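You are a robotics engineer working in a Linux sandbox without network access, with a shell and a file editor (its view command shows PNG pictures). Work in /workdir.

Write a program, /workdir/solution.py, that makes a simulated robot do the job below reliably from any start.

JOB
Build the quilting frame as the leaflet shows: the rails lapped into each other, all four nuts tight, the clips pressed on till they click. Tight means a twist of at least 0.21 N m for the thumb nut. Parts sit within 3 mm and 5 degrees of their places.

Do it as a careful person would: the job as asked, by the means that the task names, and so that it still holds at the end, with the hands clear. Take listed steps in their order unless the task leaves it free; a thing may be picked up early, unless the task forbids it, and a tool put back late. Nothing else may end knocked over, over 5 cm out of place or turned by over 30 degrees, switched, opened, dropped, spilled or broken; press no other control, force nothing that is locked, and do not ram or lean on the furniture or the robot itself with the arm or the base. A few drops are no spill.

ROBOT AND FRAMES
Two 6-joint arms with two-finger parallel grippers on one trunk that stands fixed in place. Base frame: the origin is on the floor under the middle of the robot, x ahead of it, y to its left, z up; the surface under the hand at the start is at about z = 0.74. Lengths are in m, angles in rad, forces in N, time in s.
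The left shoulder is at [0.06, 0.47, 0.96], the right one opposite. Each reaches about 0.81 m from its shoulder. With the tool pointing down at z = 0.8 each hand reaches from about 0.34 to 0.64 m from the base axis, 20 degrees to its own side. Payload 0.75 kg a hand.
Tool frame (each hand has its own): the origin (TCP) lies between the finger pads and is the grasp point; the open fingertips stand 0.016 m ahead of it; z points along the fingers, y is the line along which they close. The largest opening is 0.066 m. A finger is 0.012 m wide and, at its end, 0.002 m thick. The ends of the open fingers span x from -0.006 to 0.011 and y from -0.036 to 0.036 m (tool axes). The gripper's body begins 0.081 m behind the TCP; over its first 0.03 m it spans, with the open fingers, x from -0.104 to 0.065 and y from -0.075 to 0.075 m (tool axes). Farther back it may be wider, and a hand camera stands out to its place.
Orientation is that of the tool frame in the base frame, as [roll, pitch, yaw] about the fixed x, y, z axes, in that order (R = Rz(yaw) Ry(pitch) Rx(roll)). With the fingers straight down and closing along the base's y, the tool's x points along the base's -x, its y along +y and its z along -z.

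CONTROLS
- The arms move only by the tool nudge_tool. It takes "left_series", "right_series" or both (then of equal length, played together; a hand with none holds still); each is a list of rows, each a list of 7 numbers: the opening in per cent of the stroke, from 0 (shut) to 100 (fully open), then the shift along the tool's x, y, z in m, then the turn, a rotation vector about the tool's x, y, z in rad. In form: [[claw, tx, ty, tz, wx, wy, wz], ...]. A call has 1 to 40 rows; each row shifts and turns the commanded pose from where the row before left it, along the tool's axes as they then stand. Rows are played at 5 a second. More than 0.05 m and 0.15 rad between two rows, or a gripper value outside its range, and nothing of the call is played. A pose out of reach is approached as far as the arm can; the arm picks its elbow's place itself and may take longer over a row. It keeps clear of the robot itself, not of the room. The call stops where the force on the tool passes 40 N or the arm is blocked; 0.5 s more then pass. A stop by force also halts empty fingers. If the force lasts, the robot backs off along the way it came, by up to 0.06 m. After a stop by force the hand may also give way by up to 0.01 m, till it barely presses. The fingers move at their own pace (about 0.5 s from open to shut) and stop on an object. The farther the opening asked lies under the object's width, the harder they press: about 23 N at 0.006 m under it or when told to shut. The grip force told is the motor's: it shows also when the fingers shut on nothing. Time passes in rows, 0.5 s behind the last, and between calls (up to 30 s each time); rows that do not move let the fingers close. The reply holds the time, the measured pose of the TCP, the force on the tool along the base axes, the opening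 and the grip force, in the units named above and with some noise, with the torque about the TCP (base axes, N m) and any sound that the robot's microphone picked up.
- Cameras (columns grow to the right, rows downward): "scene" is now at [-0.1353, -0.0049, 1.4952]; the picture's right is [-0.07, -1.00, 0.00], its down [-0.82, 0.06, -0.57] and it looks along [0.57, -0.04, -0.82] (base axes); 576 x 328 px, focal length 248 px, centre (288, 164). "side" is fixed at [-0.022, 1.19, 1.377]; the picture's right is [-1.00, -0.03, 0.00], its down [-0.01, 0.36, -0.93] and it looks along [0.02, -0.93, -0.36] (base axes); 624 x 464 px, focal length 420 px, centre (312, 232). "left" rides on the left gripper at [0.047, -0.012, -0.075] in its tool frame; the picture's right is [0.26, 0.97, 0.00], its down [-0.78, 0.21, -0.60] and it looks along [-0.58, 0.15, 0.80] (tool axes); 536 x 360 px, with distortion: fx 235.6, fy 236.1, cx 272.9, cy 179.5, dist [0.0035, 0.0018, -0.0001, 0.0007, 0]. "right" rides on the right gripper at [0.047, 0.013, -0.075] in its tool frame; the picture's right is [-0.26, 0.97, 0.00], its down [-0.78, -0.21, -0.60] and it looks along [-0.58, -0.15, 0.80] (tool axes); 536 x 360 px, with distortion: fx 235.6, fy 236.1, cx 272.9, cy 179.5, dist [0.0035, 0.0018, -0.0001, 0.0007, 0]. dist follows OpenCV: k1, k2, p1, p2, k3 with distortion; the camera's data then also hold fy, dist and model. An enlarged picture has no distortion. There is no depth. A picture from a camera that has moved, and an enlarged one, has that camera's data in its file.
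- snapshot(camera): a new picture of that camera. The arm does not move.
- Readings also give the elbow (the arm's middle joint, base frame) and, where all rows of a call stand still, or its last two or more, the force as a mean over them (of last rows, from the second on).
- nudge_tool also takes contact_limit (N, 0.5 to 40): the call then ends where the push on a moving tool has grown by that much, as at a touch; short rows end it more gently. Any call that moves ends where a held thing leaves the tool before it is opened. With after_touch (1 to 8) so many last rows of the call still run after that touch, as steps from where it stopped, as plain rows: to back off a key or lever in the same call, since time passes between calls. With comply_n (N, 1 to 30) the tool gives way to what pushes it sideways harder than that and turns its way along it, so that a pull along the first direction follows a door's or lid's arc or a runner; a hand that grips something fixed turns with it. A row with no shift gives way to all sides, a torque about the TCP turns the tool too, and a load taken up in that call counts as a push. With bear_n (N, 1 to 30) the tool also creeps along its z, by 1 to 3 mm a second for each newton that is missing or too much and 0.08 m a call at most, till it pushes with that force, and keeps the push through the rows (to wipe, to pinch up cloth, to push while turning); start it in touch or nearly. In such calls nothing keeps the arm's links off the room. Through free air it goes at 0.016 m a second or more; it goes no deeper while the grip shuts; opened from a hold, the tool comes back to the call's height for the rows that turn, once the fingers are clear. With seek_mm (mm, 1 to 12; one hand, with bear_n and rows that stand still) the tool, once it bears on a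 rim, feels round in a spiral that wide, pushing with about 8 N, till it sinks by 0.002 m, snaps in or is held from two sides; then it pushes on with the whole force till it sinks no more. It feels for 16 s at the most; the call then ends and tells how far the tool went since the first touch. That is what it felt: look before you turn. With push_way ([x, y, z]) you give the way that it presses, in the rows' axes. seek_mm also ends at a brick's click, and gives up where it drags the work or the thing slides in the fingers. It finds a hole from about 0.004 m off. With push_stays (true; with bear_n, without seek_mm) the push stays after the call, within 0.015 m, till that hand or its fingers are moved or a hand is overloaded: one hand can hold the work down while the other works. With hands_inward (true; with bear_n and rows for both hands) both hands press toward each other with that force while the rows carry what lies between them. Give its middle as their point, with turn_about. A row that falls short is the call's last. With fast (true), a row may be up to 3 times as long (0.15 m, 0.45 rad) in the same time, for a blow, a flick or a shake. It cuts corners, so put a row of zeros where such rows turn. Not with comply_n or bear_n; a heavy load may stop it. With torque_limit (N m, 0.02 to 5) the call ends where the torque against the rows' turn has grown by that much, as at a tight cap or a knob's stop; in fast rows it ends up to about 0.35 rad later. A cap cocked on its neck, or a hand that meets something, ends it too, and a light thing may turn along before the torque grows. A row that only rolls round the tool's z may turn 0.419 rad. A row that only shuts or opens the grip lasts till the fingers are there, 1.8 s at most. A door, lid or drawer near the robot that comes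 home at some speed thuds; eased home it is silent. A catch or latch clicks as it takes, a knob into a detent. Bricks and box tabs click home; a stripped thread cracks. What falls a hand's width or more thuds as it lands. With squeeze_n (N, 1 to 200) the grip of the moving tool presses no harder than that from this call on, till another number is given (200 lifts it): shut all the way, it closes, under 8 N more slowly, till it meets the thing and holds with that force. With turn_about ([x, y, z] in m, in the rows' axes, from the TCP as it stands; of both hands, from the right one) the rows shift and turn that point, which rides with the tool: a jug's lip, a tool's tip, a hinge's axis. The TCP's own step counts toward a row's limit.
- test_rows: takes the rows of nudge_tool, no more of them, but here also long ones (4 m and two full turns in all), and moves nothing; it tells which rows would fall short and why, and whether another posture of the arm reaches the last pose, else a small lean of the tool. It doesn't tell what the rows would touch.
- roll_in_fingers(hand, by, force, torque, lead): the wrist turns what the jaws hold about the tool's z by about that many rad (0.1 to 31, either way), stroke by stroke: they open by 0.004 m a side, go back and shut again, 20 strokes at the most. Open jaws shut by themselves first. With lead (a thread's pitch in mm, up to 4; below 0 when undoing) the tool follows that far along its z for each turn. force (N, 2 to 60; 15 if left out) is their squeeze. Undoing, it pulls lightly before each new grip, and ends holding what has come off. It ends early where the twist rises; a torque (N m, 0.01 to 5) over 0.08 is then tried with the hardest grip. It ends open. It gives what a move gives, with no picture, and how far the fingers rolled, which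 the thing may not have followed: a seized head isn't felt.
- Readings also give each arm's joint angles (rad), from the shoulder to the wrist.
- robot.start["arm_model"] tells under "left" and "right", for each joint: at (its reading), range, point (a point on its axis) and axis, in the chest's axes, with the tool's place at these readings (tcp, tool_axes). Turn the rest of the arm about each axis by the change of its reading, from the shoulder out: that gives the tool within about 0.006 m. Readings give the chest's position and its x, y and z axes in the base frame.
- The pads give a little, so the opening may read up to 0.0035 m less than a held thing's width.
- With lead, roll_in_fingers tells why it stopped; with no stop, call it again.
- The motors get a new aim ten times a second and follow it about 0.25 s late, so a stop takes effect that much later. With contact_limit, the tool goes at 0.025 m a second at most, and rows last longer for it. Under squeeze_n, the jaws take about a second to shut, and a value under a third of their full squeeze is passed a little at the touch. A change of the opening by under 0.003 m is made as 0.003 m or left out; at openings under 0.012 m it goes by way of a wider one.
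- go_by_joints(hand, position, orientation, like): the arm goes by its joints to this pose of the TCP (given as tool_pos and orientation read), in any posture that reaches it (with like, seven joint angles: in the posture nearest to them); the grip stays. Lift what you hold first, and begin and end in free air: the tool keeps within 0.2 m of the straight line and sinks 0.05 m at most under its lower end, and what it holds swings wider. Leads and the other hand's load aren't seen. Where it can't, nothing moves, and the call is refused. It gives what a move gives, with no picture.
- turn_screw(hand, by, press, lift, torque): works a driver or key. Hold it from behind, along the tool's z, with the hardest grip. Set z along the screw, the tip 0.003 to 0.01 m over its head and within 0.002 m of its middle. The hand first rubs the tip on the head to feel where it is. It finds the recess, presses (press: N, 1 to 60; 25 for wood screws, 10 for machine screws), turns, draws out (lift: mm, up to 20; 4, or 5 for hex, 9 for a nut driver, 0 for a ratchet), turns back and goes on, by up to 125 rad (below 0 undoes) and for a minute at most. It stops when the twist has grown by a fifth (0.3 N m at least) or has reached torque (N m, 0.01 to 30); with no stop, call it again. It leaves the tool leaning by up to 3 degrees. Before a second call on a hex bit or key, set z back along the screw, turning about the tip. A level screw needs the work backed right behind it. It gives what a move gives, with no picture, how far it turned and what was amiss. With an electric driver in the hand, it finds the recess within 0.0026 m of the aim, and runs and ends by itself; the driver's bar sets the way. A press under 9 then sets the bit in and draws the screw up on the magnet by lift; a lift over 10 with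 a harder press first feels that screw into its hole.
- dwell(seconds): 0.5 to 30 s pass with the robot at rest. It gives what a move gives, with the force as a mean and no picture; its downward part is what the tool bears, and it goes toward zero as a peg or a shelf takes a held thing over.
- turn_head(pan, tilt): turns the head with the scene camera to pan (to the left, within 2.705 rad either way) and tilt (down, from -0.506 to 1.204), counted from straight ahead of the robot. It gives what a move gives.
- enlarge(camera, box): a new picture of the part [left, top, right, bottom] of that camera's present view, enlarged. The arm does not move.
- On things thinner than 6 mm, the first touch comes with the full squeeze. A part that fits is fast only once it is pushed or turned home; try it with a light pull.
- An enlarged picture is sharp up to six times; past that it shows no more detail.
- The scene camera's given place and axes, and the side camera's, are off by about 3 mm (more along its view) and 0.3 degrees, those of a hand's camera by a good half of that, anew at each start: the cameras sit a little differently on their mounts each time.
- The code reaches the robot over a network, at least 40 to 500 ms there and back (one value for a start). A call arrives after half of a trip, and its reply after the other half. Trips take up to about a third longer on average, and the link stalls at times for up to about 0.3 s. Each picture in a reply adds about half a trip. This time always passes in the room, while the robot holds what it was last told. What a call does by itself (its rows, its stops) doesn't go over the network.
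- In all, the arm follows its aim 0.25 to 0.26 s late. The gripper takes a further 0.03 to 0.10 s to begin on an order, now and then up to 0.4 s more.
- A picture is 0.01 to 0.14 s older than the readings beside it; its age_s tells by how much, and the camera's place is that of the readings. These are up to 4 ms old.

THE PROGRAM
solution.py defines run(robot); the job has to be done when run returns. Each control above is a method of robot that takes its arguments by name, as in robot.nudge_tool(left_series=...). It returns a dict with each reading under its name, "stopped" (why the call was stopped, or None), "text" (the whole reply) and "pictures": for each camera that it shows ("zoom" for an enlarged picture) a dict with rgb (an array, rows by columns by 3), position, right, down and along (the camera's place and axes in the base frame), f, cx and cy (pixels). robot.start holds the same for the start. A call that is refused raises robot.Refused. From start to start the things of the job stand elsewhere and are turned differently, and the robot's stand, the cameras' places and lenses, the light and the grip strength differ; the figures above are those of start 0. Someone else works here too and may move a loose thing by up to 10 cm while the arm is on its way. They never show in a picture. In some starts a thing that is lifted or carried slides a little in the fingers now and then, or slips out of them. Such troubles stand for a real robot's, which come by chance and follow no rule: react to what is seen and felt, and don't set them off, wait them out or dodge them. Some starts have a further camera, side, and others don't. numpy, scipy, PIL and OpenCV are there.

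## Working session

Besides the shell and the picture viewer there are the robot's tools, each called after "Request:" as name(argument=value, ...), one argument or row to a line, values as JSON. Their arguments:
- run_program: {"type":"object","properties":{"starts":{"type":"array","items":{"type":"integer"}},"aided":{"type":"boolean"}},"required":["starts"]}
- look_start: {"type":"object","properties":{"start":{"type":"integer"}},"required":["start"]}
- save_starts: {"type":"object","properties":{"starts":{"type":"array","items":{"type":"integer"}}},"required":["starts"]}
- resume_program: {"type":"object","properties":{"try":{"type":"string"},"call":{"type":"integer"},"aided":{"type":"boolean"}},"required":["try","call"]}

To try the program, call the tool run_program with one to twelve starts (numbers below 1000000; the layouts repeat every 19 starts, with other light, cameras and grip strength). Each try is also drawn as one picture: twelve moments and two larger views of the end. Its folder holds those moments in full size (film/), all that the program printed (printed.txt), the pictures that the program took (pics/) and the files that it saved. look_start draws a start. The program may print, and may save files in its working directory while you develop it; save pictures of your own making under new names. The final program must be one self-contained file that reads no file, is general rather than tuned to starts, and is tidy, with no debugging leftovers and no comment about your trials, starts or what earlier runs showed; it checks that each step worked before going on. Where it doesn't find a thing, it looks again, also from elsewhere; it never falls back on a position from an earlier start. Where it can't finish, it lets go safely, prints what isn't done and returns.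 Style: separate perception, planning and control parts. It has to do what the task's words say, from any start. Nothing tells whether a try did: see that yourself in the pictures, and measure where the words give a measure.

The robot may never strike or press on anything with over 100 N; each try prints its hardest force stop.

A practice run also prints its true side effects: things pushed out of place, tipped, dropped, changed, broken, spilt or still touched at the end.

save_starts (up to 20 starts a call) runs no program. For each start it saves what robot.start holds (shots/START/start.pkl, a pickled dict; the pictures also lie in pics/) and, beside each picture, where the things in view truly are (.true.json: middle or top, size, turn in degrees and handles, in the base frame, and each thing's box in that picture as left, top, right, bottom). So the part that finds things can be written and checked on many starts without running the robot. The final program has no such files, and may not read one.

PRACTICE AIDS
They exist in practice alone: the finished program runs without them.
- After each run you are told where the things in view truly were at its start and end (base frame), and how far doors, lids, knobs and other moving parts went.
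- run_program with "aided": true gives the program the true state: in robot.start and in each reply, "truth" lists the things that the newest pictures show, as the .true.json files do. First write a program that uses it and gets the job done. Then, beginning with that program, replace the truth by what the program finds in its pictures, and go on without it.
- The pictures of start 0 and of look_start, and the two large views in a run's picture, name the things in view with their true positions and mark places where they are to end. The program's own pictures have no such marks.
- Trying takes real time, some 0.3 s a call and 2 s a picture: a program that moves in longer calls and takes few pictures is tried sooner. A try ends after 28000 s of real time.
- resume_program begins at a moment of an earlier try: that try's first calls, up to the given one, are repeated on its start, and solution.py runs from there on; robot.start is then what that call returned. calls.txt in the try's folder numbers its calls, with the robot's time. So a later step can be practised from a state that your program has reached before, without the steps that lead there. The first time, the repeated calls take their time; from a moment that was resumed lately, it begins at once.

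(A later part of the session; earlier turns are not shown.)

```bash
cd /workdir; cat src/70_build.py | head -420
```

```text
class Builder:
    """Does the job, step by step, and checks each step."""

    PADS = Z * 0.01
    PITCH = 1.25 * MM
    TWIST, LEAST_TWIST = 0.34, 0.23     # N m: what is aimed at, and what will do where the fingers keep slipping first

    def __init__(self, robot):
        self.scene = Scene()
        self.base, self.cameras = self.scene.base, Cameras(robot, self.scene.belief)
        self.arms = {hand: Arm(robot, hand) for hand in self.cameras.hands.values()}
        self.planner = Planner(self.scene, list(self.arms))
        self.steps, self.arm, self.held = leaflet(), None, None
        self.troubles = (Trouble, robot.Refused, ValueError, IndexError, cv2.error)

    # ---- Moving about

    def use(self, hand):
        """Makes a hand the working one; the other waits aside."""
        if self.arm is not self.arms[hand]:
            self.park()
            self.arm = self.arms[hand]

    def park(self):
        if self.arm:
            self.travel(self.planner.lookout(self.arm.hand))
            self.arm = None

    def travel(self, T):
        arm = self.arm
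        if not self.held:
            arm.opening = Arm.STROKE
        arm.restart()
        self.expect(arm.follow(self.planner.path(arm.hand, arm.aim, arm.hand.posture(T), self.held)))

    def move(self, T, step=0.006):
        self.expect(self.arm.line(T, step))

    def expect(self, arrived):
        if self.held and self.arm.empty():
            raise Slipped(f"the {self.held.kind.name} has left the fingers")
        self.arm.expect(arrived)

    # ---- Looking

    def watch(self, view, *bodies):
        evidence = self.scene.track(view, bodies)
        for body in bodies:
            if evidence.share(body, 1) < 0.4:
                body.doubtful = True
                raise Trouble(f"the {body.kind.name} isn't seen where it should be")

    def look(self, *bodies):
        self.watch(self.cameras.whole(self.arm.hand), *bodies)

    def side_views(self, points):
        """Close-ups of a place from idle hands and from the head."""
        idle = [hand for hand, arm in self.arms.items() if arm is not self.arm]
        return [self.cameras.close_up(owner, points, 0.06) for owner in [*idle, self.cameras.head]]

    def viewpoints(self, target, hand=None, skipped=0):
        """Takes a hand's camera to up to three places from which it sees a point, and yields the hand at each."""
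        hand = hand or self.planner.nearest_hand(target)
        self.use(hand)
        for T in np.roll(self.planner.vantages(hand, target), -skipped, 0)[:3]:
            self.travel(T)
            yield hand

    def find_base(self):
        """Finds the base anew, as it may have been pushed."""
        self.base.loosen(self.base.freedom())
        view = self.cameras.close_up(self.cameras.head, apply(self.base.pose(), BASE.corners), 0.03)
        self.scene.track(view, [self.base])

    def survey(self):
        self.park()
        self.scene.survey(self.cameras.overview())

    def look_round(self, targets, hand=None):
        """Looks at places with a hand's camera, which shows both the things there and the arm's errors."""
        for k, target in enumerate(targets):
            for view in map(self.cameras.whole, self.viewpoints(target, hand, k)):
                before, evidence = self.scene.belief.save(), self.scene.fit(view)
                shares = [evidence.share(body) for body in evidence.sought]
                if not shares or np.median(shares) > 0.6:
                    self.scene.search([view])
                    break
                self.scene.belief.restore(before)

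    def find_fingers(self, hand):
        """Finds how a hand's camera sits, from the picture in which the fingers show best."""
        belief, trials = self.scene.belief, []
        before = belief.save()
        for view in map(self.cameras.whole, self.viewpoints(self.scene.trays[0].pose()[:3, 3], hand)):
            trials.append((fit_view(belief, view, [], fingers=True).found[hand], belief.save()))
            belief.restore(before)
        belief.restore(max(trials, key=first)[1])

    def get_bearings(self):
        for hand in self.arms:
            self.use(hand)
        self.cameras.aim_head((0.45, -0.03, TABLE))
        self.survey()
        self.need_base()
        for hand in self.arms:
            trays = [tray.pose()[:3, 3] for tray in self.scene.trays]
            tray = min(trays, key=lambda p: size(p - hand.kinematics.shoulder))
            self.look_round([tray + share * (self.base.middle() - tray) for share in (0.5, 0, 0, 1)], hand)

    def hunt(self, body):
        """Looks for a missing part with the hands' cameras, first where it was last."""
        targets = np.array([(x, y, TABLE) for x in (0.32, 0.5) for y in np.arange(-0.54, 0.55, 0.18)])
        targets = [self.base.middle(), *targets[self.scene.on_table(targets, 0)]]
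        for target in sorted(targets, key=lambda p: size(p - body.middle())):
            if not body.known:
                self.look_round([target])
        if not body.known:
            self.scene.phantoms.clear()

    def need_base(self):
        if not self.base.known:
            self.hunt(self.base)
        if not self.base.known:
            raise Trouble("the base isn't seen")

    def examine(self, body):
        """Makes sure from nearby that a part is there, and finds which way up it lies."""
        middle, wholes, close_ups = body.middle(), [], []
        for hand in self.viewpoints(middle):
            wholes.append(self.cameras.whole(hand).kept())
            close_ups.append(self.cameras.close_up(hand, apply(body.pose(), body.kind.corners), 0.03).kept())
        body.doubtful = False
        if wholes and not self.scene.reconsider(body, wholes, close_ups):
            self.scene.phantoms.append((body.kind, middle))
            body.lose()
            raise Trouble(f"the {body.kind.name} isn't seen from nearby")

    # ---- Taking and leaving

    def approach(self, body, hold):
        """Brings the open fingers round a body, looking again at each stage."""
        arm, watched = self.arm, [self.base, body] if body.parent else [body]
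        planned = apply(body.pose(), body.kind.corners)
        self.travel(body.pose() @ hold @ pose(-Z * Planner.APPROACH))
        arm.opening = np.clip(span(body.kind, hold) + FINGER_ROOM, 0.034, Arm.STROKE)
        for gap in (0.055, 0.03, 0.025):
            self.look(*watched)
            if body in self.scene.loose() and np.abs(apply(body.pose(), body.kind.corners) - planned).max() > 0.007:
                body.doubtful = True
                raise Trouble(f"the {body.kind.name} doesn't lie as it seemed to")
            self.move(body.pose() @ hold @ pose(-Z * gap))
        T = body.pose() @ hold
        arm.settle(T @ pose(-Z * 0.025), self.PADS, 0.0012, 4)
        self.move(T @ pose(-Z * MM))
        miss = size(apply(arm.hand.pose(), self.PADS) - apply(T, self.PADS))
        if miss > 0.006 or arm.settle(T, self.PADS, MM, 3) > 0.003:
            self.planner.failures.append(T)
            raise Trouble(f"the fingers don't get round the {body.kind.name}")

    def close_on(self, body, hold=pose()):
        if abs(self.arm.grip(0) + MM - span(body.kind, hold)) > 0.004:
            self.planner.failures.append(self.arm.hand.pose())
            raise Trouble(f"the fingers didn't close on the {body.kind.name}")

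    def take(self, body, hand, hold):
        self.use(hand)
        self.approach(body, hold)
        self.close_on(body, hold)
        local = inverse(hand.pose()) @ body.pose()
        local = turned(local, swing((local @ hold)[:3, 1], Y), self.PADS)
        local = shifted(local, -Y * apply(local @ hold, self.PADS)[1])
        body.put(hand.pose() @ local, doubt([1, 0.5, 1], [1.5, 2, 1]), hand)
        self.held = body

    def pick(self, body, hand, hold):
        self.take(body, hand, hold)
        self.move(self.planner.way_out(hand, body))
        self.look(body)

    def let_go(self, parent=None):
        """Opens the hand and draws it back."""
        arm, body, self.held = self.arm, self.held, None
        if body:
            body.put(body.kind.settled(body.pose()), doubt([1, 1, 2], 2 * min(1, 0.1 / body.kind.extent[0])), parent)
        arm.grip(min(Arm.STROKE, max(arm.opening, arm.hand.width + FINGER_ROOM)))
        self.move(arm.hand.pose() @ pose(-Z * 0.045))

    def set_down(self, places, fees=0):
        body = self.held
        place = self.planner.placing(self.arm.hand, body, places, 0.04, fees)
        self.travel(shifted(place, Z * 0.025) @ inverse(body.local()))
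        self.find_load()
        self.move(shifted(place, Z * 0.008) @ inverse(body.local()))
        self.arm.settle(shifted(place, Z * 0.006) @ inverse(body.local()), self.PADS, 0.0012, 4)
        self.move(place @ inverse(body.local()), 0.002)
        self.let_go()
        self.look(body)

    def find_load(self):
        """Finds the load anew, as it may slide or swing in the fingers; tells whether it is held much as it was."""
        body, view = self.held, self.cameras.whole(self.arm.hand)
        body.loosen(doubt([0.8, 0, 0.8], [0, 1.5, 0]))
        if self.scene.track(view, [body]).share(body, 1) > 0.4:
            return True
        swung = [turned(body.local(), Y * angle * DEG, self.PADS) for angle in sorted(range(-90, 91, 6), key=abs)]
        self.scene.find_among(body, view.owner, swung, doubt([3, 1, 3], [2, 3, 1]), [view])
        return False

    def check_load(self):
        if not self.find_load():
            raise Trouble(f"the {self.held.kind.name} has swung in the fingers")

    # ---- Bringing the base within reach

    def draw_base_near(self, goal):
        """Slides the base by two studs, one in each hand."""
        holds = dict(zip(self.arms.values(), self.planner.stud_holds(goal)))
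        self.park()
        try:
            for self.arm, hold in holds.items():
                self.approach(self.base, hold)
                self.close_on(self.base)
                self.base.loosen(self.base.freedom() / 4)
            start = self.base.pose()
            way = difference(goal, start)
            shares = np.linspace(0, 1 + 0.003 / max(0.05, size(way[:3])), 30)[1:]
            places = [moved(start, share * way) for share in shares]
            grips = {arm: inverse(start) @ arm.hand.pose() for arm in holds}
            play({arm: arm.rows(arm.leading([arm.hand.posture(T @ grips[arm]) for T in places])) for arm in holds})
            a, b = [apply(start @ grips[arm], self.PADS) for arm in holds]
            c, d = [apply(arm.hand.pose(), self.PADS) for arm in holds]
            end = turned(start, Z * wrap(heading(d - c) - heading(b - a)), (a + b) / 2)
            self.base.slide(shifted(end, (c + d - a - b) / 2 * [1, 1, 0]))
        finally:
            for self.arm in holds:
                self.let_go()
                self.park()

    def bring_base_near(self, first_heading):
        for _ in range(3):
            goal = self.planner.work_place(first_heading)
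            if goal is None:
                return
            self.draw_base_near(goal)
            self.survey()

    # ---- Mounting

    def fetch(self, seat):
        """Gets a part into a hand that can put it on a seat, changing hand or grip on the way if need be."""
        for body in self.scene.parts:
            if body.kind is seat.kind and not body.known:
                self.hunt(body)
        for body in self.scene.loose(seat.kind):
            if body.doubtful:
                self.examine(body)
        for body in self.planner.candidates(seat):
            for _ in range(6):
                cost, hand, hold, station = self.planner.route(body, seat)
                if cost == np.inf:
                    break
                body.doubtful = not body.kind.upright(body.pose())
                self.pick(body, hand, hold)
                if station is None:
                    return
                self.set_down(station)
                if body.doubtful:
                    self.examine(body)
        raise Trouble(f"no {seat.kind.name} can be brought to its place")

    def over(self, seat, rise):
        """The tool's pose that holds the load above a seat."""
        return shifted(self.base.pose() @ seat.place, Z * rise) @ inverse(self.held.local())

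    def offsets(self, seat):
        """How far the bores or ends of the load are from where they belong."""
        return apply(self.held.pose(), seat.kind.marks) - apply(self.base.pose() @ seat.place, seat.kind.marks)

    def bring_over(self, seat):
        hand, body = self.arm.hand, self.held
        place = self.planner.placing(hand, body, self.base.pose() @ seat.place, seat.entry + 0.015)
        seat.place = inverse(self.base.pose()) @ place
        sight = (self.over(seat, 0) @ hand.mount)[:3, 2]
        beyond = unit(sight * [1, 1, 0]) * 0.05 * max(0, -sight[2] - 0.4) * body.kind.round
        self.travel(shifted(self.over(seat, seat.entry + 0.022), beyond))
        self.check_load()
        self.look(self.base)
        self.watch(self.cameras.close_up(hand, [*apply(place, body.kind.marks) + Z * seat.entry, body.middle()], 0.025))

    def put_on(self, seat):
        """Lowers the load onto a seat and leaves it there."""
        arm, body, seat.body = self.arm, self.held, None
        arm.clicked = False
        with contextlib.suppress(Slipped):      # it may have dropped into its place
            for gate in seat.gates:
                self.pass_gate(seat, gate)
            tips = apply(seat.place @ inverse(body.local()), hand_cloud(0.024)[0][:4])
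            self.move(self.over(seat, max(seat.rise, seat.place[2, 3] - tips[:, 2].min())), 0.004)
            if seat.kind is SHORT_RAIL:
                self.wiggle(seat, -0.002, 0.005)
            if seat.push:
                arm.press(self.over(seat, 0), seat.push)
        seat.body, seat.clicked = body, arm.clicked and seat.kind is CLIP
        self.let_go(self.base)

    def pass_gate(self, seat, gate):
        """Lowers the load past a height at which it may catch; if it does, feels round, then lifts it and aims anew."""
        arm, body = self.arm, self.held

        def caught():
            return self.offsets(seat)[:, 2].max() > gate - 0.003

        for attempt in range(8):
            if not caught():
                return
            short = -arm.hand.pose()[:3, 2] * [MM, MM, 0]   # a leaning hand slides forward when it meets something
            if attempt or gate == seat.entry:
                self.move(shifted(self.over(seat, gate + 0.005), short))
                self.check_load()
                body.loosen(doubt([0.6, 0.15, 0.6], [0.4, 1.2, 0.2]))
                self.scene.fit_all(self.side_views(apply(body.pose(), body.kind.marks)))
                arm.settle(shifted(self.over(seat, gate + 0.002), short), apply(body.local(), body.kind.marks), 0.0005)
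            self.move(shifted(self.over(seat, gate - 0.006), short), 0.002)
            if caught() and body.kind.round and attempt:
                arm.seek()
                self.find_base()
            elif caught() and not body.kind.round and (attempt > 1 or gate != seat.entry):
                self.wiggle(seat, gate - 0.006, 0.004 + MM * min(attempt, 4))
            self.base.loosen(self.base.freedom() / 5)
            if gate == seat.entry and not caught():
                self.check_load()
        if caught():
            raise Trouble(f"the {body.kind.name} doesn't go on")

    def wiggle(self, seat, rise, reach):
        """Stirs the load over its seat while it bears lightly on what it has caught on."""
        T, middle, length = self.over(seat, rise), self.held.middle(), max(0.15, seat.kind.extent[0])
        phases = np.linspace(0, 2 * np.pi, 37)[1:, None]
        sways = reach * np.minimum(1, 2 * np.sin(phases / 2)) * np.sin(phases * [4, 3, 5])
        poses = [shifted(turned(T, Z * spin / length, middle), [x, y, 0]) for x, y, spin in sways]
        self.expect(self.arm.follow([self.arm.hand.posture(T) for T in poses]))
        self.find_base()

    def inspect(self, seat, rise):
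        """Tells whether a part that was let go sits at its place, and less than so high above its seat."""
        body, kind = seat.body, seat.kind
        elsewhere = self.viewpoints(apply(self.base.pose() @ seat.place, kind.middle))
        hands = itertools.chain([self.arm.hand] if self.arm else [], elsewhere)
        for hand, reach in zip(hands, (1, 1, 2, 4)):
            self.find_base()
            corners = apply(self.base.pose() @ seat.place, kind.corners)
            views = [self.cameras.close_up(hand, corners, 0.08), *self.side_views(corners)]
            sigmas = kind.doubt(seat.place, 0.8 * reach, reach)
            if self.scene.find_among(body, self.base, seat.perches(), sigmas, views):
                offsets = apply(body.local(), kind.corners) - apply(seat.place, kind.corners)
                shift = offsets.mean(axis=0)
                if shift[2] > -0.002:
                    return size(shift[:2]) < 0.0028 and (shift[2] if kind.round else offsets[:, 2].max()) < rise
        seat.body = None
        body.lose()
        raise Trouble(f"the {kind.name} isn't seen at its place")

    def press_home(self, seat):
        """Presses a clip that sits loosely on its rail with the shut fingertips."""
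        clip = seat.body
        hand, hold = self.planner.best_hold(clip)
        self.use(hand)
        top = shifted(hold, Z * (CLIP.height - apply(hold, hand_cloud(0)[0])[:, 2].min()))
        self.travel(shifted(clip.pose() @ top, Z * 0.04))
        self.look(self.base, clip)
        self.arm.grip(0)
        self.move(shifted(clip.pose() @ top, Z * 0.004))
        self.arm.settle(shifted(clip.pose() @ top, Z * 0.003), self.PADS, MM, 4)
        self.arm.clicked = False
        self.arm.press(shifted(clip.pose() @ top, -Z * seat.rise), seat.push + 4)
        seat.clicked = self.arm.clicked
        self.move(shifted(hand.pose(), Z * 0.03))
        self.arm.grip(Arm.STROKE)
        if not seat.clicked and not self.inspect(seat, MM):
            self.planner.failures.append(clip.pose() @ hold)
            raise Trouble("the clip doesn't click on")

    # ---- Tightening

    def tighten(self, seat):
        """Runs a nut down stroke by stroke, then twists it tight."""
        nut = seat.body
        on_stud = pose([*seat.place[:2, 3], nut.local()[2, 3]])
        nut.put(self.base.pose() @ on_stud, doubt([0.3, 0.3, 0.6], 0.1), self.base)
        hand, arc = self.planner.stroke(nut)
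        self.use(hand)
        self.approach(nut, arc[0])
        down, enough = False, self.TWIST
        for count in range(14 + 480 // len(arc)):
            height = nut.local()[2, 3] - seat.place[2, 3]
            if down and height < 0.002:
                seat.twist = self.twist(nut, arc)
                if seat.twist > enough:
                    self.let_go()
                    return
                down, enough = seat.twist > 0.12, max(self.LEAST_TWIST, enough - 0.03 * (seat.twist > 0.18))
            else:
                down = self.spin(nut, arc, 1 if height < 0.0015 else len(arc))
            if self.off_centre(nut, arc) > 0.009:
                raise Trouble("the fingers slid off the nut")
            reached = np.argmax(np.sum((nut.pose() @ arc)[:, :3, 1] * hand.pose()[:3, 1], axis=1))
            self.arm.grip(span(NUT) + FINGER_ROOM)
            self.arm.affirm()
            self.expect(self.arm.follow([hand.posture(nut.pose() @ T) for T in arc[reached::-1]]))
            nut.anchor[2, 3] -= min(self.PITCH * reached / 48, max(0, nut.local()[2, 3] - seat.place[2, 3]))
            nut.loosen(doubt([0, 0, 0.3 + 0.7 * down], 0))
            self.base.loosen(self.base.freedom() / 4)
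            self.look(self.base)
            if down or count % 4 == 3:
                self.scene.fit_all(self.side_views(nut.middle()))
            if self.arm.settle(nut.pose() @ arc[0], self.PADS, MM, 4) > 0.003:
                raise Trouble("the fingers don't get round the nut")
        raise Trouble("the nut doesn't get tight")
```

```bash
cd /workdir; sed -n 420,549p src/70_build.py; cat src/42_world.py src/40_scene.py
```

```text
        raise Trouble("the nut doesn't get tight")

    def off_centre(self, nut, arc):
        """How far the hand has strayed from turning about a nut's axis."""
        return size((apply(self.arm.hand.pose() @ inverse(arc[0]), NUT.middle) - nut.middle())[:2])

    def spin(self, nut, arc, stride):
        """Turns a loose nut by a stroke, feeling its twist after each stride; tells whether it resists."""
        arm, postures = self.arm, [self.arm.hand.posture(shifted(nut.pose() @ T, -Z * MM)) for T in arc]
        self.close_on(nut)
        for k in range(1, len(arc), stride):
            if not arm.follow(postures[k:k + stride], torque_limit=0.16) or arm.twist(nut.middle()) > 0.17:
                return True
        return False

    def twist(self, nut, arc):
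        """Turns a nut on in small steps till it is tight; gives the greatest twist beyond the arm's own friction."""
        arm, twists, greatest = self.arm, [0], 0
        angles = np.arange(3, min(7.5 * (len(arc) - 1), 70), 3) * DEG
        poses = [turned(nut.pose() @ arc[0], -Z * angle, nut.middle()) for angle in angles]
        self.move(poses[0])
        idle = arm.twist(nut.middle())
        self.close_on(nut)
        for T in poses[1:]:
            self.move(T)
            twists.append(arm.twist(nut.middle()) - idle)
            greatest = max(greatest, np.mean(twists[-2:]))
            if greatest > self.TWIST or self.off_centre(nut, arc) > 0.005:
                break
        return greatest

    # ---- The whole job

    def withdraw(self):
        """Takes the working hand straight out of whatever it is among, with its load if it still has it."""
        arm = self.arm
        arm.restart()
        if self.held:
            arm.grip(0)
            if arm.empty():
                self.held.lose()
                self.held = None
        if self.held:
            rise = Planner.CLEAR_HEIGHT - 0.015 - self.held.kind.bounds(self.held.pose())[0][2]
            self.move(shifted(arm.hand.pose(), Z * max(0, rise)), 0.005)
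        elif arm.hand.pose()[2, 3] < Planner.CLEAR_HEIGHT + 0.01:
            self.let_go()

    def recover(self):
        """Gets the hands clear and empty, and takes stock."""
        if self.arm:
            self.withdraw()
        self.survey()
        if self.held:
            body = self.held
            self.use(body.parent)
            self.find_load()
            places, fees = self.planner.turning_stations(body)
            body.doubtful = True
            self.set_down(places, fees + 4 * ~body.kind.upright(places))

    def persist(self, action, *arguments):
        """Carries out an action, taking stock and beginning it anew after each trouble."""
        for attempt in itertools.count():
            try:
                if attempt:
                    self.recover()
                return action(*arguments)
            except self.troubles as trouble:
                if attempt == 14:
                    raise
                print(f"Trying again, as {trouble}.")

    def fill(self, seat):
        """Puts a part on a seat, checks that it sits there, and fastens it."""
        self.need_base()
        if not seat.body:
            self.fetch(seat)
            self.bring_over(seat)
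            self.put_on(seat)
        for attempt in itertools.count():
            if seat.clicked or self.inspect(seat, seat.rise + 0.002):
                break
            if attempt == 3:
                raise Trouble(f"the {seat.kind.name} doesn't go down")
            self.take(seat.body, *self.planner.best_hold(seat.body))
            self.put_on(seat)
        if seat.kind is NUT:
            self.tighten(seat)
        else:
            if seat.kind is CLIP and not seat.clicked:
                self.press_home(seat)
            seat.body.put(self.base.pose() @ seat.place, seat.kind.doubt(seat.place, [0.6, 0.6, 0.3], 0.4), self.base)
        seat.done = True

    def build(self):
        self.persist(self.get_bearings)
        self.persist(self.bring_base_near, heading(self.base.pose()[:3, 0]))
        self.assemble()

    def assemble(self):
        for step in self.steps:
            for seat in sorted([seat for seat in step if not seat.done], key=self.planner.ease):
                self.persist(self.fill, seat)
        self.persist(self.park)

    def give_up(self):
        """Leaves the hands empty and clear, as far as that can be done."""
        for action in (self.recover, lambda: self.held and self.let_go(), self.park):
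            with contextlib.suppress(*self.troubles):
                action()

    def report(self):
        seats = [seat for step in self.steps for seat in step]
        left = collections.Counter(seat.kind.name for seat in seats if not seat.done)
        if left:
            return "Not done: " + ", ".join(f"{count} x {name}" for name, count in left.items()) + "."
        twists = ", ".join(f"{seat.twist:.2f}" for seat in seats if seat.kind is NUT)
        clicks = sum(seat.clicked for seat in seats)
        return f"The frame is built. The nuts took {twists} N m; {clicks} clips were heard to click."


def run(robot):
    builder = Builder(robot)
    try:
        builder.build()
    except builder.troubles as trouble:
        print(f"Stopped, as {trouble}.")
        builder.give_up()
    print(builder.report())


class Scene:
    """All that is known of the table and the things on it."""

    def __init__(self):
        self.belief = Belief()
        self.base = Body(self.belief, BASE)
        self.parts = [Body(self.belief, kind) for kind, count in KIT.items() for _ in range(count)]
        self.platform = Fixture(PLATFORM, pose((0.08, 0, TABLE)))
        self.table, self.trays, self.easel, self.phantoms = None, [], None, []

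    def known(self):
        return [body for body in [self.base, *self.parts]
                if body.known and (self.base.known or body.parent is not self.base)]

    def loose(self, kind=None):
        return [body for body in self.parts if body.known and body.parent is None and kind in (None, body.kind)]

    def mounted(self, *kinds):
        return [body for body in self.parts if body.known and body.parent is self.base and body.kind in kinds]

    def rails(self):
        return self.mounted(LONG_RAIL, SHORT_RAIL)

    def things(self):
        return [*self.known(), *self.trays, self.platform, self.easel]

    def on_table(self, points, margin):
        return np.all((points[..., :2] > self.table[0] + margin) & (points[..., :2] < self.table[1] - margin), axis=-1)

    def levels(self, points, more=(), margin=0.0):
        """The height of the table, a tray, the base plate or a further thing under each point or near it."""
        levels = np.full(points.shape[:-1], TABLE)
        for thing in [*self.trays, *[self.base] * self.base.known, *more]:
            top, T = thing.kind.solids[0], thing.pose()
            inside = np.all(np.abs(apply(inverse(T), points)[..., :2]) < top.high[:2] + margin, axis=-1)
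            levels[inside] = T[2, 3] + top.high[2]
        return levels

    def lyings(self, kind, T, eye):
        """Where a loose thing may lie that shows from an eye as it would at T: the poses, each with its doubt."""
        middle = apply(T, kind.middle)
        way, bottom = (eye - middle) / (eye - middle)[2], middle[2] - np.abs(T[2, :3]) @ kind.extent / 2
        points = apply(T, kind.cloud()) + way * (TABLE + 0.008 - bottom)
        levels = [TABLE] if kind is BASE else [self.levels(points, margin=margin) for margin in (-0.004, 0.004)]
        low, high = np.min(levels), np.max(levels)
        level, rise, tip = (high, 0.5, 0.3) if high == low else (0.3 * low + 0.7 * high, 4, 8)
        if kind is WASHER:      # it may sit on a peg's collar
            level, rise = level + 0.006, 3
        tips = tip * np.minimum(1, 0.04 / (np.abs(T[[1, 0], :3]) @ kind.extent))
        yield shifted(T, way * (level - bottom)), doubt([3, 3, rise], [*tips, 6 * min(1, 0.08 / kind.extent[0])])
        on_rail = shifted(T, way * (RAIL_TOP - bottom))
        if kind.small and room(apply(on_rail, [kind.middle]), self.rails(), 0.03)[0] < middle[2] - bottom + 0.002:
            yield on_rail, doubt(4, 5)

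    def fit(self, view, bodies=None):
        """Fits some things, or all known ones but the loose ones far off, to a picture; gives the evidence."""
        view.locate()
        far = [body for body in self.loose() if view.depth(body.middle()) / view.focal[0] > 1.8 * MM]
        bodies = bodies or [body for body in self.known() if body not in far]
        others = [body for body in self.known() if body not in bodies]
        return fit_view(self.belief, view, bodies, others, isinstance(view.owner, Hand)) if bodies else Evidence()

    def fit_all(self, views):
        evidence = Evidence()
        for view in views:
            evidence.add(self.fit(view))
        return evidence

    def find_among(self, body, parent, poses, sigmas, views):
        """Gives a body the one of some poses on a parent that the pictures bear out best; tells whether they do."""
        before, trials = self.belief.save(), []
        for T in poses:
            self.belief.restore(before)
            body.put(parent.pose() @ T, sigmas, parent)
            trials.append((self.fit_all(views).share(body), body.anchor, self.belief.save()))
            if trials[-1][0] > 0.8:
                break
        share, body.anchor, after = max(trials, key=first)
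        self.belief.restore(after)
        return share > 0.55

    def track(self, view, watched):
        """Like fit, but a watched body that isn't where it should be is sought in ever wider surroundings."""
        before = self.belief.save()
        evidence, after = self.fit(view), self.belief.save()
        for body, scale in itertools.product(watched, (1, 3)):
            if evidence.share(body, 1) < 0.7:
                self.belief.restore(before)
                body.loosen(scale * body.freedom())
                loosened, trial = self.belief.save(), self.fit(view)
                if trial.share(body) > max(0.55, evidence.share(body) + 0.15) and trial.amount(body) > 6 + 2 * scale:
                    evidence, before, after = trial, loosened, self.belief.save()
        self.belief.restore(after)
        for body in self.loose():
            body.doubtful |= evidence.sought[body] > 15 and evidence.share(body) < 0.2
        return evidence

    def find_furniture(self, overview):
        bare = ndimage.binary_opening(overview.shares["table"] > 0.5, np.ones((7, 7))) & ~overview.cover(self.platform)
        if not bare.any():
            raise Trouble("the table isn't seen")
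        rows, columns = [np.flatnonzero(counts > counts.max() / 3)[[-1, 0]] for counts in map(bare.sum, (1, 0))]
        self.table = overview.ground[rows, columns, :2] + [[-0.006], [0.006]]
        overview.erase(~self.on_table(overview.ground, 0.01))
        furniture = [Fixture(EASEL, overview.find_easel())]
        for kind in (PARTS_TRAY, RAIL_TRAY):
            overview.erase(overview.cover(furniture[-1]))
            places = overview.find(kind, kind.rests, 2)
            if not places:
                raise Trouble(f"the {kind.name} isn't seen")
            T = places[0][0][1]
            furniture.append(Fixture(kind, pose(T[:3, 3], rotation(Z * wrap(heading(T[:3, 0]), np.pi)))))
        self.easel, *self.trays = furniture

    def survey(self, views):
        """Checks the base and the loose things against pictures from one place, and looks in them for missing ones."""
        fresh = self.easel is None
        if fresh:
            self.find_furniture(Overview(views))
        self.base.loosen(self.base.freedom() / 3)
        evidence = self.fit_all(views)
        for body in self.loose():
            if evidence.share(body, 1) < 0.55:
                body.lose()
        self.base.known = evidence.share(self.base) > 0.65
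        self.search(views, fallen=not fresh)

    def search(self, views, fallen=True):
        """Looks for the missing things in pictures from one place."""
        overview = Overview(views)
        overview.erase(~self.on_table(overview.ground, 0.005) | overview.cover(self.easel))
        for kind in [BASE, *KIT]:
            missing = [body for body in [self.base, *self.parts] if body.kind is kind and not body.known]
            if missing:
                supports = [self.base, *self.rails()] if kind.small else [self.base]
                for body in self.known() * (kind is not BASE):
                    overview.erase(overview.cover(body), ["plate"] if body in supports else None)
                places = overview.find(kind, kind.rests if fallen else kind.rests[:1], 2 * len(missing) + 4)
                for needed, poses in itertools.product((0.8, 0.55), places):
                    if missing and self.confirm(missing[-1], poses, views, needed):
                        missing.pop().doubtful = fallen

    def reconsider(self, body, wholes, close_ups):
        """Finds from several sides in which rest a loose body lies, or how it leans; tells whether it shows at all."""
        kind, middle, starts, trials, random = body.kind, body.middle(), [], [], np.random.default_rng(0)
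        for overview in (Overview([view]) for view in wholes):
            for other in self.loose(kind):
                overview.erase(overview.cover(other) & (other is not body))
            for _, T in overview.poses_at(kind, kind.rests, overview.cell(middle).round().astype(int)):
                starts += self.lyings(kind, T, overview.eye)
        for start in starts:
            body.put(*start)
            trials.append((self.refine(body, close_ups) + 0.04, body.pose()))
        while len(trials) < 200 and max(map(first, trials)) < 1 - len(trials) / 1000:
            _, T = sorted(trials, key=first)[int(len(trials) * (1 - random.random() ** 3))]
            guess = moved(T @ pose(kind.middle), random.normal(0, kind.doubt(T, 2, 5))) @ pose(-kind.middle)
            body.put(guess, kind.doubt(T, 3, 4))
            trials.append((self.refine(body, random.permutation(close_ups)), body.pose()))
        share, T = max(trials, key=first)
        body.put(kind.levelled(T), kind.doubt(T, 1, 0.7))
        return share > 0.5

    def refine(self, body, views):
        """Fits one body to pictures whose places aren't quite known; gives the share found of its outline."""
        for _ in range(2):
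            evidence = Evidence()
            for view in views:
                body.loosen(body.kind.doubt(body.pose(), 0.5, 0.3))
                evidence.add(self.fit(view, [body]))
            body.put(body.pose(), body.kind.doubt(body.pose(), 0.7, 0.7))
        return evidence.amount(body) / (evidence.sought[body] + 5)

    def confirm(self, body, poses, views, needed):
        """Gives a missing body the one of these poses that the picture's edges bear out best, if any."""
        score, T = max(poses, key=first)
        middle = apply(T, body.kind.middle)
        view = max(views, key=lambda v: np.minimum(v.project(middle), v.shape - v.project(middle)).min())
        refuted = sum(kind is body.kind and size((point - middle)[:2]) < 0.015 for kind, point in self.phantoms)
        if score < 0.25 or refuted > 1 or any(other.covers(view.eye, middle) for other in self.loose()):
            return False
        before, former, trials = self.belief.save(), body.anchor, []
        for score, T in poses:
            T = max(T @ body.kind.symmetries, key=lambda S: S[:3, 0] @ former[:3, 0]) if body is self.base else T
            for lying in self.lyings(body.kind, T, view.eye):
                self.belief.restore(before)
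                body.put(*lying)
                share = self.fit(view, [body, *(part for part in self.known() if part.parent is body)]).share(body)
                trials.append((share + 0.3 * score + 0.03 * (T[2, 2] > 0.9), share, body.anchor, self.belief.save()))
        _, share, anchor, after = max(trials, key=first)
        body.known = share > needed
        body.anchor = anchor if body.known else former
        self.belief.restore(after if body.known else before)
        return body.known


class Cameras:
    """Takes pictures of places in the room."""

    def __init__(self, robot, belief):
        self.robot, self.head = robot, Head(belief)
        self.hands = {name: Hand(belief, name, robot.start) for name in ("left", "right")}
        self.lenses = dict(robot.start["pictures"])

    def aim_head(self, point):
        way = np.subtract(point, self.lenses["scene"]["position"])
        self.robot.turn_head(pan=float(heading(way)), tilt=float(np.arctan2(-way[2], size(way[:2]))))
        self.whole(self.head)

    def whole(self, owner):
        picture = self.lenses[owner.name] = self.robot.snapshot(camera=owner.name)["pictures"][owner.name]
        owner.read_picture(picture)
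        return View(picture, owner, list(self.hands.values()))

    def close_up(self, owner, points, margin):
        """An enlarged picture that holds the points with a margin, in m."""
        lens, points = View(self.lenses[owner.name], owner), np.atleast_2d(points)
        pixels, border = lens.project(points), margin * lens.focal / np.maximum(lens.depth(points), 0.03)[:, None]
        low, high = (pixels - border).min(0).clip(0, lens.shape), (pixels + border).max(0).clip(0, lens.shape)
        half = lens.shape / 2 * np.clip(((high - low) / lens.shape).max(), 1 / 6, 0.98)
        centre = np.clip((low + high) / 2, half, lens.shape - half)
        picture = self.robot.enlarge(camera=owner.name, box=[*(centre - half).tolist(), *(centre + half).tolist()])
        owner.read_picture(picture["pictures"]["zoom"])
        return View(picture["pictures"]["zoom"], owner, list(self.hands.values()))

    def overview(self):
        """Overlapping pictures of all of the table that the arms can reach."""
        rows = [((0.19, 0.5), (-0.72, -0.24, 0.2, 0.66)), ((0.48, 0.86), (-0.72, -0.24, 0.2, 0.66))]
        return [self.close_up(self.head, [(x, y, TABLE) for x in xs for y in pair], 0.02)
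                for xs, ys in rows for pair in zip(ys, ys[1:])]
```

```bash
cd /workdir; cat src/35_fit.py src/38_overview.py
```

```text
class Evidence:
    """How much of each body's outline was looked for in pictures, and how much of it was found."""

    def __init__(self):
        self.sought, self.found = collections.Counter(), collections.Counter()

    def add(self, other):
        self.sought.update(other.sought)
        self.found.update(other.found)

    def amount(self, body):
        """How much was found of a body with all that it bears."""
        return sum(found for part, found in self.found.items() if body in (part, part.parent))

    def share(self, body, unseen=0):
        sought = sum(sought for part, sought in self.sought.items() if body in (part, part.parent))
        return float(self.amount(body) / sought) if sought else unseen


class Outline:
    """Points on the visible outlines of some bodies, kept in the bodies' own axes."""

    def __init__(self, view, bodies, others=(), fingers=False):
        self.view, self.owners, pieces = view, [], []
        poses = {body: body.pose() for body in [*bodies, *others]}
        for body in bodies:
            eye = apply(inverse(poses[body]), view.eye)
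            spacing = np.clip(7 * size(eye) / view.focal[0], 0.0012, 0.004) * (2 if body.kind.extent[0] > 0.1 else 1)
            pieces += [(*shape.outline(eye, spacing), shape.tone, len(self.owners), shape.bevel)
                       for shape in body.kind.solids + body.kind.bores]
            self.owners.append(body)
        if fingers:
            for edges, side in zip(view.owner.on_fingers(Hand.EDGES), (-1, 1)):
                for (a, b, _), outward in zip(edges, Hand.EDGES[:, 2] * [1, side, 1]):
                    points = a + spread(1, 0.16)[:, None] * (b - a)
                    pieces.append((*rounded(view.owner.mount[:3, 3], points, 0 * points + unit(b - a), outward, 0),
                                   DARK, len(self.owners), MM))
            self.owners.append(view.owner)
        counts = [len(piece[0]) for piece in pieces]
        self.local = np.stack([np.vstack([piece[k] for piece in pieces]) for k in range(3)], 1)
        self.tones = np.repeat([np.resize(piece[3], (3, 3)) for piece in pieces], counts, 0).astype(np.float32)
        self.owner, self.bevel = (np.repeat([piece[k] for piece in pieces], counts) for k in (4, 5))
        self.keep(self.in_picture(len(bodies)))
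        self.keep(self.unhidden(poses))
        self.keep(self.sum()[self.owner] >= 8)

    def keep(self, chosen):
        self.local, self.tones = self.local[chosen], self.tones[chosen]
        self.owner, self.bevel = self.owner[chosen], self.bevel[chosen]

    def sum(self, values=None):
        return np.bincount(self.owner, values, len(self.owners))

    def weights(self):
        """What each point is worth: those along one straight edge err alike."""
        points, tangents = self.local[:, 0], self.local[:, 1]
        edge = np.cumsum(np.linalg.norm(np.cross(points - np.roll(points, 1, 0), tangents), axis=1) > 1e-6)
        return np.minimum(1, 3 / np.bincount(edge)[edge])

    def illusions(self):
        """The covariance of what only seems so in one picture: swollen outlines, and a load's misjudged distance."""
        blocks = [np.diag([0.0] * 6 + [1]) for _ in self.owners]
        for block, owner in zip(blocks, self.owners):
            if isinstance(owner, Body) and owner.parent is self.view.owner:
                block[:3, :3] = np.outer(*[0.04 * (owner.middle() - self.view.eye)] * 2)
        return block_diag(*blocks)

    def placed(self):
        poses = np.array([owner.pose() for owner in self.owners])[self.owner]
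        points, tangents, normals = np.einsum("nij,nkj->kni", poses[:, :3, :3], self.local)
        return points + poses[:, :3, 3], tangents, normals

    def in_picture(self, body_count):
        points = self.placed()[0]
        pixels = self.view.project(points)
        inside = (self.view.depth(points) > 0.02) & np.all((pixels > 4) & (pixels < self.view.shape - 5), axis=1)
        column, row = pixels[inside].astype(int).T
        inside[inside] = self.view.free()[row, column] | (self.owner[inside] == body_count)
        return inside

    def unhidden(self, poses):
        """Points that nothing covers, and that don't stand against more of the same material."""
        points, _, normals = self.placed()
        rays = points + 0.7 * MM * normals - self.view.eye
        front = 1 - 0.002 / np.linalg.norm(rays, axis=1)
        visible = np.ones(len(points), bool)
        for body, T in poses.items():
            eye, local = apply(inverse(T), self.view.eye), rays @ T[:3, :3]
            for solid in body.kind.solids:
                crossing = solid.crossing(eye, local)
                alike = np.all(self.tones == np.resize(solid.tone, (3, 3)).astype(np.float32), axis=(1, 2))
                visible &= (crossing > front) & ~(alike & (self.bevel > 0) & np.isfinite(crossing))
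        return visible


class Edges:
    """What a picture shows across an outline, and how the outline would move with its bodies' twists."""

    STEP = 0.5

    def __init__(self, outline):
        self.outline, view = outline, outline.view
        points, tangents, normals = outline.placed()
        self.pixels = view.project(points)
        slopes = np.stack([view.project(points + 1e-5 * axis) - self.pixels for axis in np.eye(3)], -1) / 1e-5
        self.along = unit(np.einsum("nij,nj->ni", slopes, tangents))
        self.across = self.along[:, ::-1] * [1, -1]
        self.across *= np.where(np.einsum("ni,nij,nj->n", self.across, slopes, normals) < 0, -1, 1)[:, None]
        gradient = np.einsum("ni,nij->nj", self.across, slopes)
        scale, self.weights = np.linalg.norm(gradient, axis=1), outline.weights()
        self.noise, swell = np.hypot(0.4, (0.1 * MM + 0.15 * outline.bevel) * scale), np.hypot(0.28, 0.22 * MM * scale)
        rows = np.zeros((len(points), len(outline.owners), 7))
        rows[np.arange(len(points)), outline.owner] = np.column_stack([gradient, np.cross(points, gradient), swell])
        self.rows = rows.reshape(len(points), -1)

    def scan(self, reach):
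        """Rates every place within reach, in pixels, as the edge, and finds how far off the sharpest change lies."""
        offsets = np.arange(-int(reach / self.STEP) - 6, int(reach / self.STEP) + 7) * self.STEP
        line = self.pixels[:, None] + offsets[:, None] * self.across[:, None]
        colours = sum(cv2.remap(self.outline.view.smooth, (line + side * self.along[:, None]).astype(np.float32), None,
                                cv2.INTER_LINEAR, borderMode=cv2.BORDER_REPLICATE) for side in (-1.3, 0, 1.3)) / 3
        logs = np.log(colours + 10)
        fall = np.einsum("nsc,nkc->nsk", logs[:, 4:-8] - logs[:, 8:-4], self.outline.tones).max(axis=2).clip(0)
        self.offsets, self.colours = offsets[6:-6], colours
        prominence = np.sqrt(fall / (ndimage.maximum_filter1d(fall, 25) + 1e-6))
        self.strength = fall ** 2 / (fall ** 2 + 0.045 ** 2) * prominence
        self.peaks = np.where(fall >= ndimage.maximum_filter1d(fall, 5), self.strength, 0)
        self.peaks[:, [0, -1]] = 0

    def nearest(self, expected, tolerance):
        """For each point the offset of the likeliest edge round the expected one, and that edge's strength."""
        rating = self.peaks * np.exp(-0.5 * ((self.offsets - expected[:, None]) / tolerance[:, None]) ** 2)
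        rows, best = np.arange(len(rating)), rating.argmax(axis=1)
        window = self.colours[rows[:, None], best[:, None] + np.arange(1, 12)]
        fall = np.einsum("nsc,nc->ns", -np.diff(window, axis=1), window[:, 2] - window[:, -3]).clip(0) ** 2 + 1e-9
        fine = fall @ (np.arange(10) - 4.5) / fall.sum(axis=1) * self.STEP
        return self.offsets[best] + fine, self.peaks[rows, best]

    def search(self, mean, covariance, random):
        """The twists that put the outline on edges best, by ever narrower rounds of guesses."""
        values, vectors = np.linalg.eigh(covariance)
        root = vectors * np.sqrt(values.clip(0))
        effect = self.rows @ root
        gains, ways = np.linalg.eigh(effect.T @ effect)
        ways = ways.T[gains > 4][-14:]
        effect, centre = (effect @ ways.T).astype(np.float32), self.rows @ mean - self.offsets[0]
        width = np.median(np.linalg.norm(effect, axis=1))
        best, rows = np.zeros(len(ways)), np.arange(len(effect))
        for scale in (1.3, 0.8, 0.5, 0.3, 0.2, 0.12, 0.07):
            if scale * width < 0.6:
                break
            blur = max(1.0, 0.25 * scale * width / self.STEP)
            soft = ndimage.gaussian_filter1d(ndimage.maximum_filter1d(self.strength, int(blur) * 2 + 1), blur)
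            guesses = best + scale * random.standard_normal((400, len(ways))) * np.linspace(0, 1, 400)[:, None] ** 0.3
            places = ((guesses @ effect.T + centre) / self.STEP + 0.5).astype(int).clip(0, len(self.offsets) - 1)
            best = guesses[np.argmax(soft[rows, places] @ self.weights - 0.5 * np.sum(guesses ** 2, axis=1))]
        return mean + root @ (ways.T @ best)

    def settle(self, twist, mean, covariance, trusted):
        """Robust least squares from a first guess; gives the normal equations and the points that agree."""
        owner = self.outline.owner
        share = self.weights * np.minimum(1, 30 / self.outline.sum(self.weights)[owner]) * trusted[owner]
        for slack in (6, 4, 3, 2, 2):
            found, strength = self.nearest(self.rows @ twist, slack * self.noise)
            misfit = (found - self.rows @ twist) / self.noise
            weight = share * strength / self.noise ** 2 / (1 + (misfit / slack) ** 2) ** 2
            information = self.rows.T @ (weight[:, None] * self.rows)
            pull = self.rows.T @ (weight * (found - self.rows @ mean))
            twist = mean + covariance @ np.linalg.solve(np.eye(len(mean)) + information @ covariance, pull)
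        self.agree = (np.abs(found - self.rows @ twist) < 3 * self.noise) & (strength > 0.25)
        return information, pull


def fit_view(belief, view, bodies, others=(), fingers=False):
    """Corrects the belief by outlines in a picture; gives the evidence for the bodies, or else for the fingers."""
    outline, evidence = Outline(view, bodies, others, fingers), Evidence()
    if not len(outline.owner):
        return evidence
    before, random = belief.x.copy(), np.random.default_rng(0)
    worth = np.sqrt(outline.weights())
    sought = outline.sum(worth)
    trusted = sought > 0
    for rough in (True, False):
        A = np.vstack([np.pad(owner.jacobian() - view.jacobian, [(0, 1), (0, 0)]) for owner in outline.owners])
        covariance = A @ belief.P @ A.T + outline.illusions()
        mean, edges = A @ (before - belief.x), Edges(outline)
        if rough:
            spreads = np.sqrt(np.sum(edges.rows @ covariance * edges.rows, axis=1))
            edges.scan(min(90, 3.5 * np.percentile(spreads, 90) + 4 * edges.noise.max() + 2))
            guess = edges.search(mean, covariance, random)
            edges.settle(guess, mean, covariance, trusted)
            trusted &= outline.sum(worth * edges.agree) > 0.45 * sought
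        else:
            edges.scan(4 * edges.noise.max() + 3)
            guess = 0 * mean
        information, pull = edges.settle(guess, mean, covariance, trusted)
        gain = belief.P @ A.T @ np.linalg.inv(np.eye(len(mean)) + information @ covariance)
        belief.x = before + gain @ pull
        view.locate()
    belief.P -= gain @ information @ (A @ belief.P)
    belief.P = (belief.P + belief.P.T) / 2
    for owner, amount, found in zip(bodies or outline.owners, sought, outline.sum(worth * edges.agree)):
        if amount:
            evidence.sought[owner], evidence.found[owner] = amount, found
    return evidence


class Overview:
    """Pictures from one place, laid onto the table's plane and sorted by material."""

    CELL, FAR_LEFT, SHAPE = 0.002, np.array([0.92, 0.7]), (370, 730)
    # Log of red by green, of green by blue and of green, each less that of the table top: mean and spread.
    MATERIALS = [("table", (0, 0.01, -0.03), (0.035, 0.045, 0.2)), ("table", (0.06, 0.09, -0.4), (0.035, 0.045, 0.2)),
                 ("white", (0.13, 0.18, -0.03), (0.04, 0.05, 0.17)), ("white", (0.08, 0.1, 0.3), (0.04, 0.05, 0.17)),
                 ("tray", (0.17, 0.32, 0.1), (0.04, 0.055, 0.22)), ("felt", (-0.03, 0.12, -0.9), (0.05, 0.09, 0.3)),
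                 ("plate", (0.41, 0.57, -0.45), (0.045, 0.07, 0.27)), ("wood", (0.31, 0.45, 0), (0.045, 0.07, 0.25)),
                 ("brass", (0.35, 1.1, -0.15), (0.08, 0.2, 0.4)), ("teal", (-0.6, 0.08, -0.15), (0.14, 0.1, 0.4)),
                 ("black", (0.09, 0.13, -0.95), (0.06, 0.09, 0.25))]

    def __init__(self, views):
        self.eye = views[0].eye
        self.ground = self.point(np.stack(np.meshgrid(np.arange(self.SHAPE[1]), np.arange(self.SHAPE[0])), -1))
        total, weights = 0, 1e-9
        for view in views:
            pixels = view.project(self.ground).astype(np.float32)
            weight = cv2.remap(ndimage.distance_transform_cdt(np.pad(view.free(), 1))[1:-1, 1:-1].astype(np.float32),
                               pixels, None, cv2.INTER_NEAREST) * (view.depth(self.ground) > 0.02)
            total = total + weight[..., None] * cv2.remap(view.smooth, pixels, None, cv2.INTER_LINEAR)
            weights = weights + weight
        self.rgb, self.seen = total / weights[..., None], weights > 1.5
        colours = np.log(self.rgb + 4) @ np.array([[1, 0, 0], [-1, 1, 1], [0, -1, 0]])
        colours -= self.table_colour(colours[self.seen][::41])
        self.shares = {}
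        for name, mean, width in self.MATERIALS:
            self.shares[name] = self.shares.get(name, 0) + (1 + np.sum(((colours - mean) / width) ** 2, -1) / 6) ** -4.5
        total = sum(self.shares.values()) + 1e-4
        self.shares = {name: (share / total * self.seen).astype(np.float32) for name, share in self.shares.items()}

    @staticmethod
    def table_colour(colours):
        """The commonest greyish colour."""
        greys = colours[(np.abs(colours[:, 0]) < 0.2) & (np.abs(colours[:, 1] - 0.1) < 0.25) & (colours[:, 2] > 4)]
        if not len(greys):
            return np.zeros(3)
        tried = greys[::1 + len(greys) // 200]
        alike = np.abs((greys - tried[:, None]) / [0.03, 0.04, 0.3]).max(axis=2) < 1
        return greys[alike[alike.sum(axis=1).argmax()]].mean(axis=0)

    def point(self, cells, height=TABLE):
        """The points at a height that show in these cells (column, row)."""
        flat = self.FAR_LEFT - np.asarray(cells)[..., ::-1] * self.CELL
        ground = np.concatenate([flat, np.full_like(flat[..., :1], TABLE)], -1)
        return self.eye + (ground - self.eye) * (self.eye[2] - height) / (self.eye[2] - TABLE)

    def cell(self, points):
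        ground = self.eye + (points - self.eye) * (self.eye[2] - TABLE) / (self.eye[2] - points[..., 2:])
        return (self.FAR_LEFT - ground[..., :2])[..., ::-1] / self.CELL

    def cover(self, body):
        """The cells that a body hides."""
        mask = np.zeros(self.SHAPE, np.uint8)
        points = apply(body.pose(), body.kind.cloud(size(body.kind.extent) / 5))
        cells = self.cell(points[points[:, 2] < self.eye[2] - 0.02])
        cv2.fillConvexPoly(mask, cv2.convexHull(cells.round().astype(np.int32)), 1)
        return cv2.dilate(mask, np.ones((3, 3))) > 0

    def erase(self, cells, materials=None):
        for material in materials or self.shares:
            self.shares[material][cells] = 0

    def find_easel(self):
        """The pose of the leaflet's easel, from the near edge of the largest white patch."""
        white = cv2.morphologyEx((self.shares["white"] > 0.5).astype(np.uint8), cv2.MORPH_CLOSE, np.ones((5, 5)))
        outlines, _ = cv2.findContours(cv2.morphologyEx(white, cv2.MORPH_OPEN, np.ones((7, 23))), cv2.RETR_EXTERNAL,
                                       cv2.CHAIN_APPROX_SIMPLE)
        patches = [outline for outline in outlines if cv2.contourArea(outline) > 500 and outline[..., 1].min() < 20]
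        if not patches:
            raise Trouble("the leaflet isn't seen")
        corners = self.point(cv2.approxPolyDP(cv2.convexHull(np.vstack(patches)), 2, True)[:, 0])
        a, b = max(zip(corners, np.roll(corners, 1, 0)), key=lambda ends: ends[0][1] - ends[1][1])
        axes = rotation(Z * (heading(a - b) - np.pi / 2))
        foot = corners[(corners - a) @ axes[:, 0] < 0.06] @ axes
        return pose(axes @ [a @ axes[:, 0] - 0.005, (foot[:, 1].min() + foot[:, 1].max()) / 2, TABLE],
                    axes @ rotation(Y * 22 * DEG)) @ pose(X * EASEL.extent[0] / 2)

    def match(self, kind, likeness, T, cell):
        """Shifts a pose round a cell till its outline best parts the kind's materials from the rest, and scores it."""
        points, _, normals = kind.hull.outline(apply(inverse(T), self.eye), 0.003)
        weights = np.sum(np.abs(normals @ normals[::3].T) ** 8 + 1e-3, axis=1) ** -0.4
        half, reach = int(size(kind.extent) / self.CELL * 0.55) + 12, int(kind.extent.max() / 2 / self.CELL)
        stencil = np.zeros((2 * half + 1,) * 2, np.float32)
        for offset, weight in ((-0.006, 0.5), (-0.002, 0.5), (0.002, -0.3), (0.005, -0.5)):
            cells = self.cell(apply(T, points + offset * normals)) - cell + half
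            columns, rows = cells.round().astype(int).clip(0, 2 * half).T
            np.add.at(stencil, (rows, columns), weight * weights / weights.sum())
        window = cv2.getRectSubPix(likeness, [2 * (half + reach) + 1] * 2, [float(c) for c in cell])
        covering = np.zeros((2 * reach + 1,) * 2, np.uint8)
        shifts = np.add(cell, reach) - self.cell(apply(T, points))
        cv2.fillConvexPoly(covering, cv2.convexHull(shifts.astype(np.int32)), 1)
        _, score, _, best = cv2.minMaxLoc(cv2.matchTemplate(window, stencil, cv2.TM_CCORR), covering)
        return score, shifted(T, self.point(np.add(cell, best) - reach, T[2, 3]) - self.point(cell, T[2, 3]))

    def likeness(self, kind):
        return sum(weight * self.shares[material] for material, weight in kind.materials.items())

    def poses_at(self, kind, rests, cell):
        """For each rest the best score and pose of a thing that covers a cell."""
        likeness, poses = self.likeness(kind), []
        for rest in rests:
            foot = self.point(cell, TABLE + np.abs(rest[2]) @ kind.extent / 2) * [1, 1, 0] + Z * TABLE
            yaws = [0] if kind.round and abs(rest[2, 2]) > 0.5 else spread(np.pi, min(0.2, 0.009 / kind.extent.max()))
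            matches = [self.match(kind, likeness, kind.resting(foot, yaw, rest), cell) for yaw in yaws]
            poses.append(max(matches, key=first))
        return poses

    def find(self, kind, rests, places):
        """The places at which a thing seems to lie, the likeliest first: for each a score and a pose in every rest."""
        blur = np.sqrt(kind.extent[1] * size(kind.extent)) / 8 / self.CELL
        density, found = cv2.GaussianBlur(self.likeness(kind), (0, 0), blur), []
        for _ in range(places):
            _, peak, _, cell = cv2.minMaxLoc(density)
            if peak < 0.2:
                break
            found.append(self.poses_at(kind, rests, cell))
            corners = cv2.convexHull(self.cell(apply(max(found[-1], key=first)[1], kind.cloud())).astype(np.int32))
            cv2.fillConvexPoly(density, corners, 0)
            cv2.polylines(density, [corners], True, 0, 7)
            cv2.circle(density, cell, 7, 0, -1)
        return sorted(found, key=lambda poses: -max(map(first, poses)))
```

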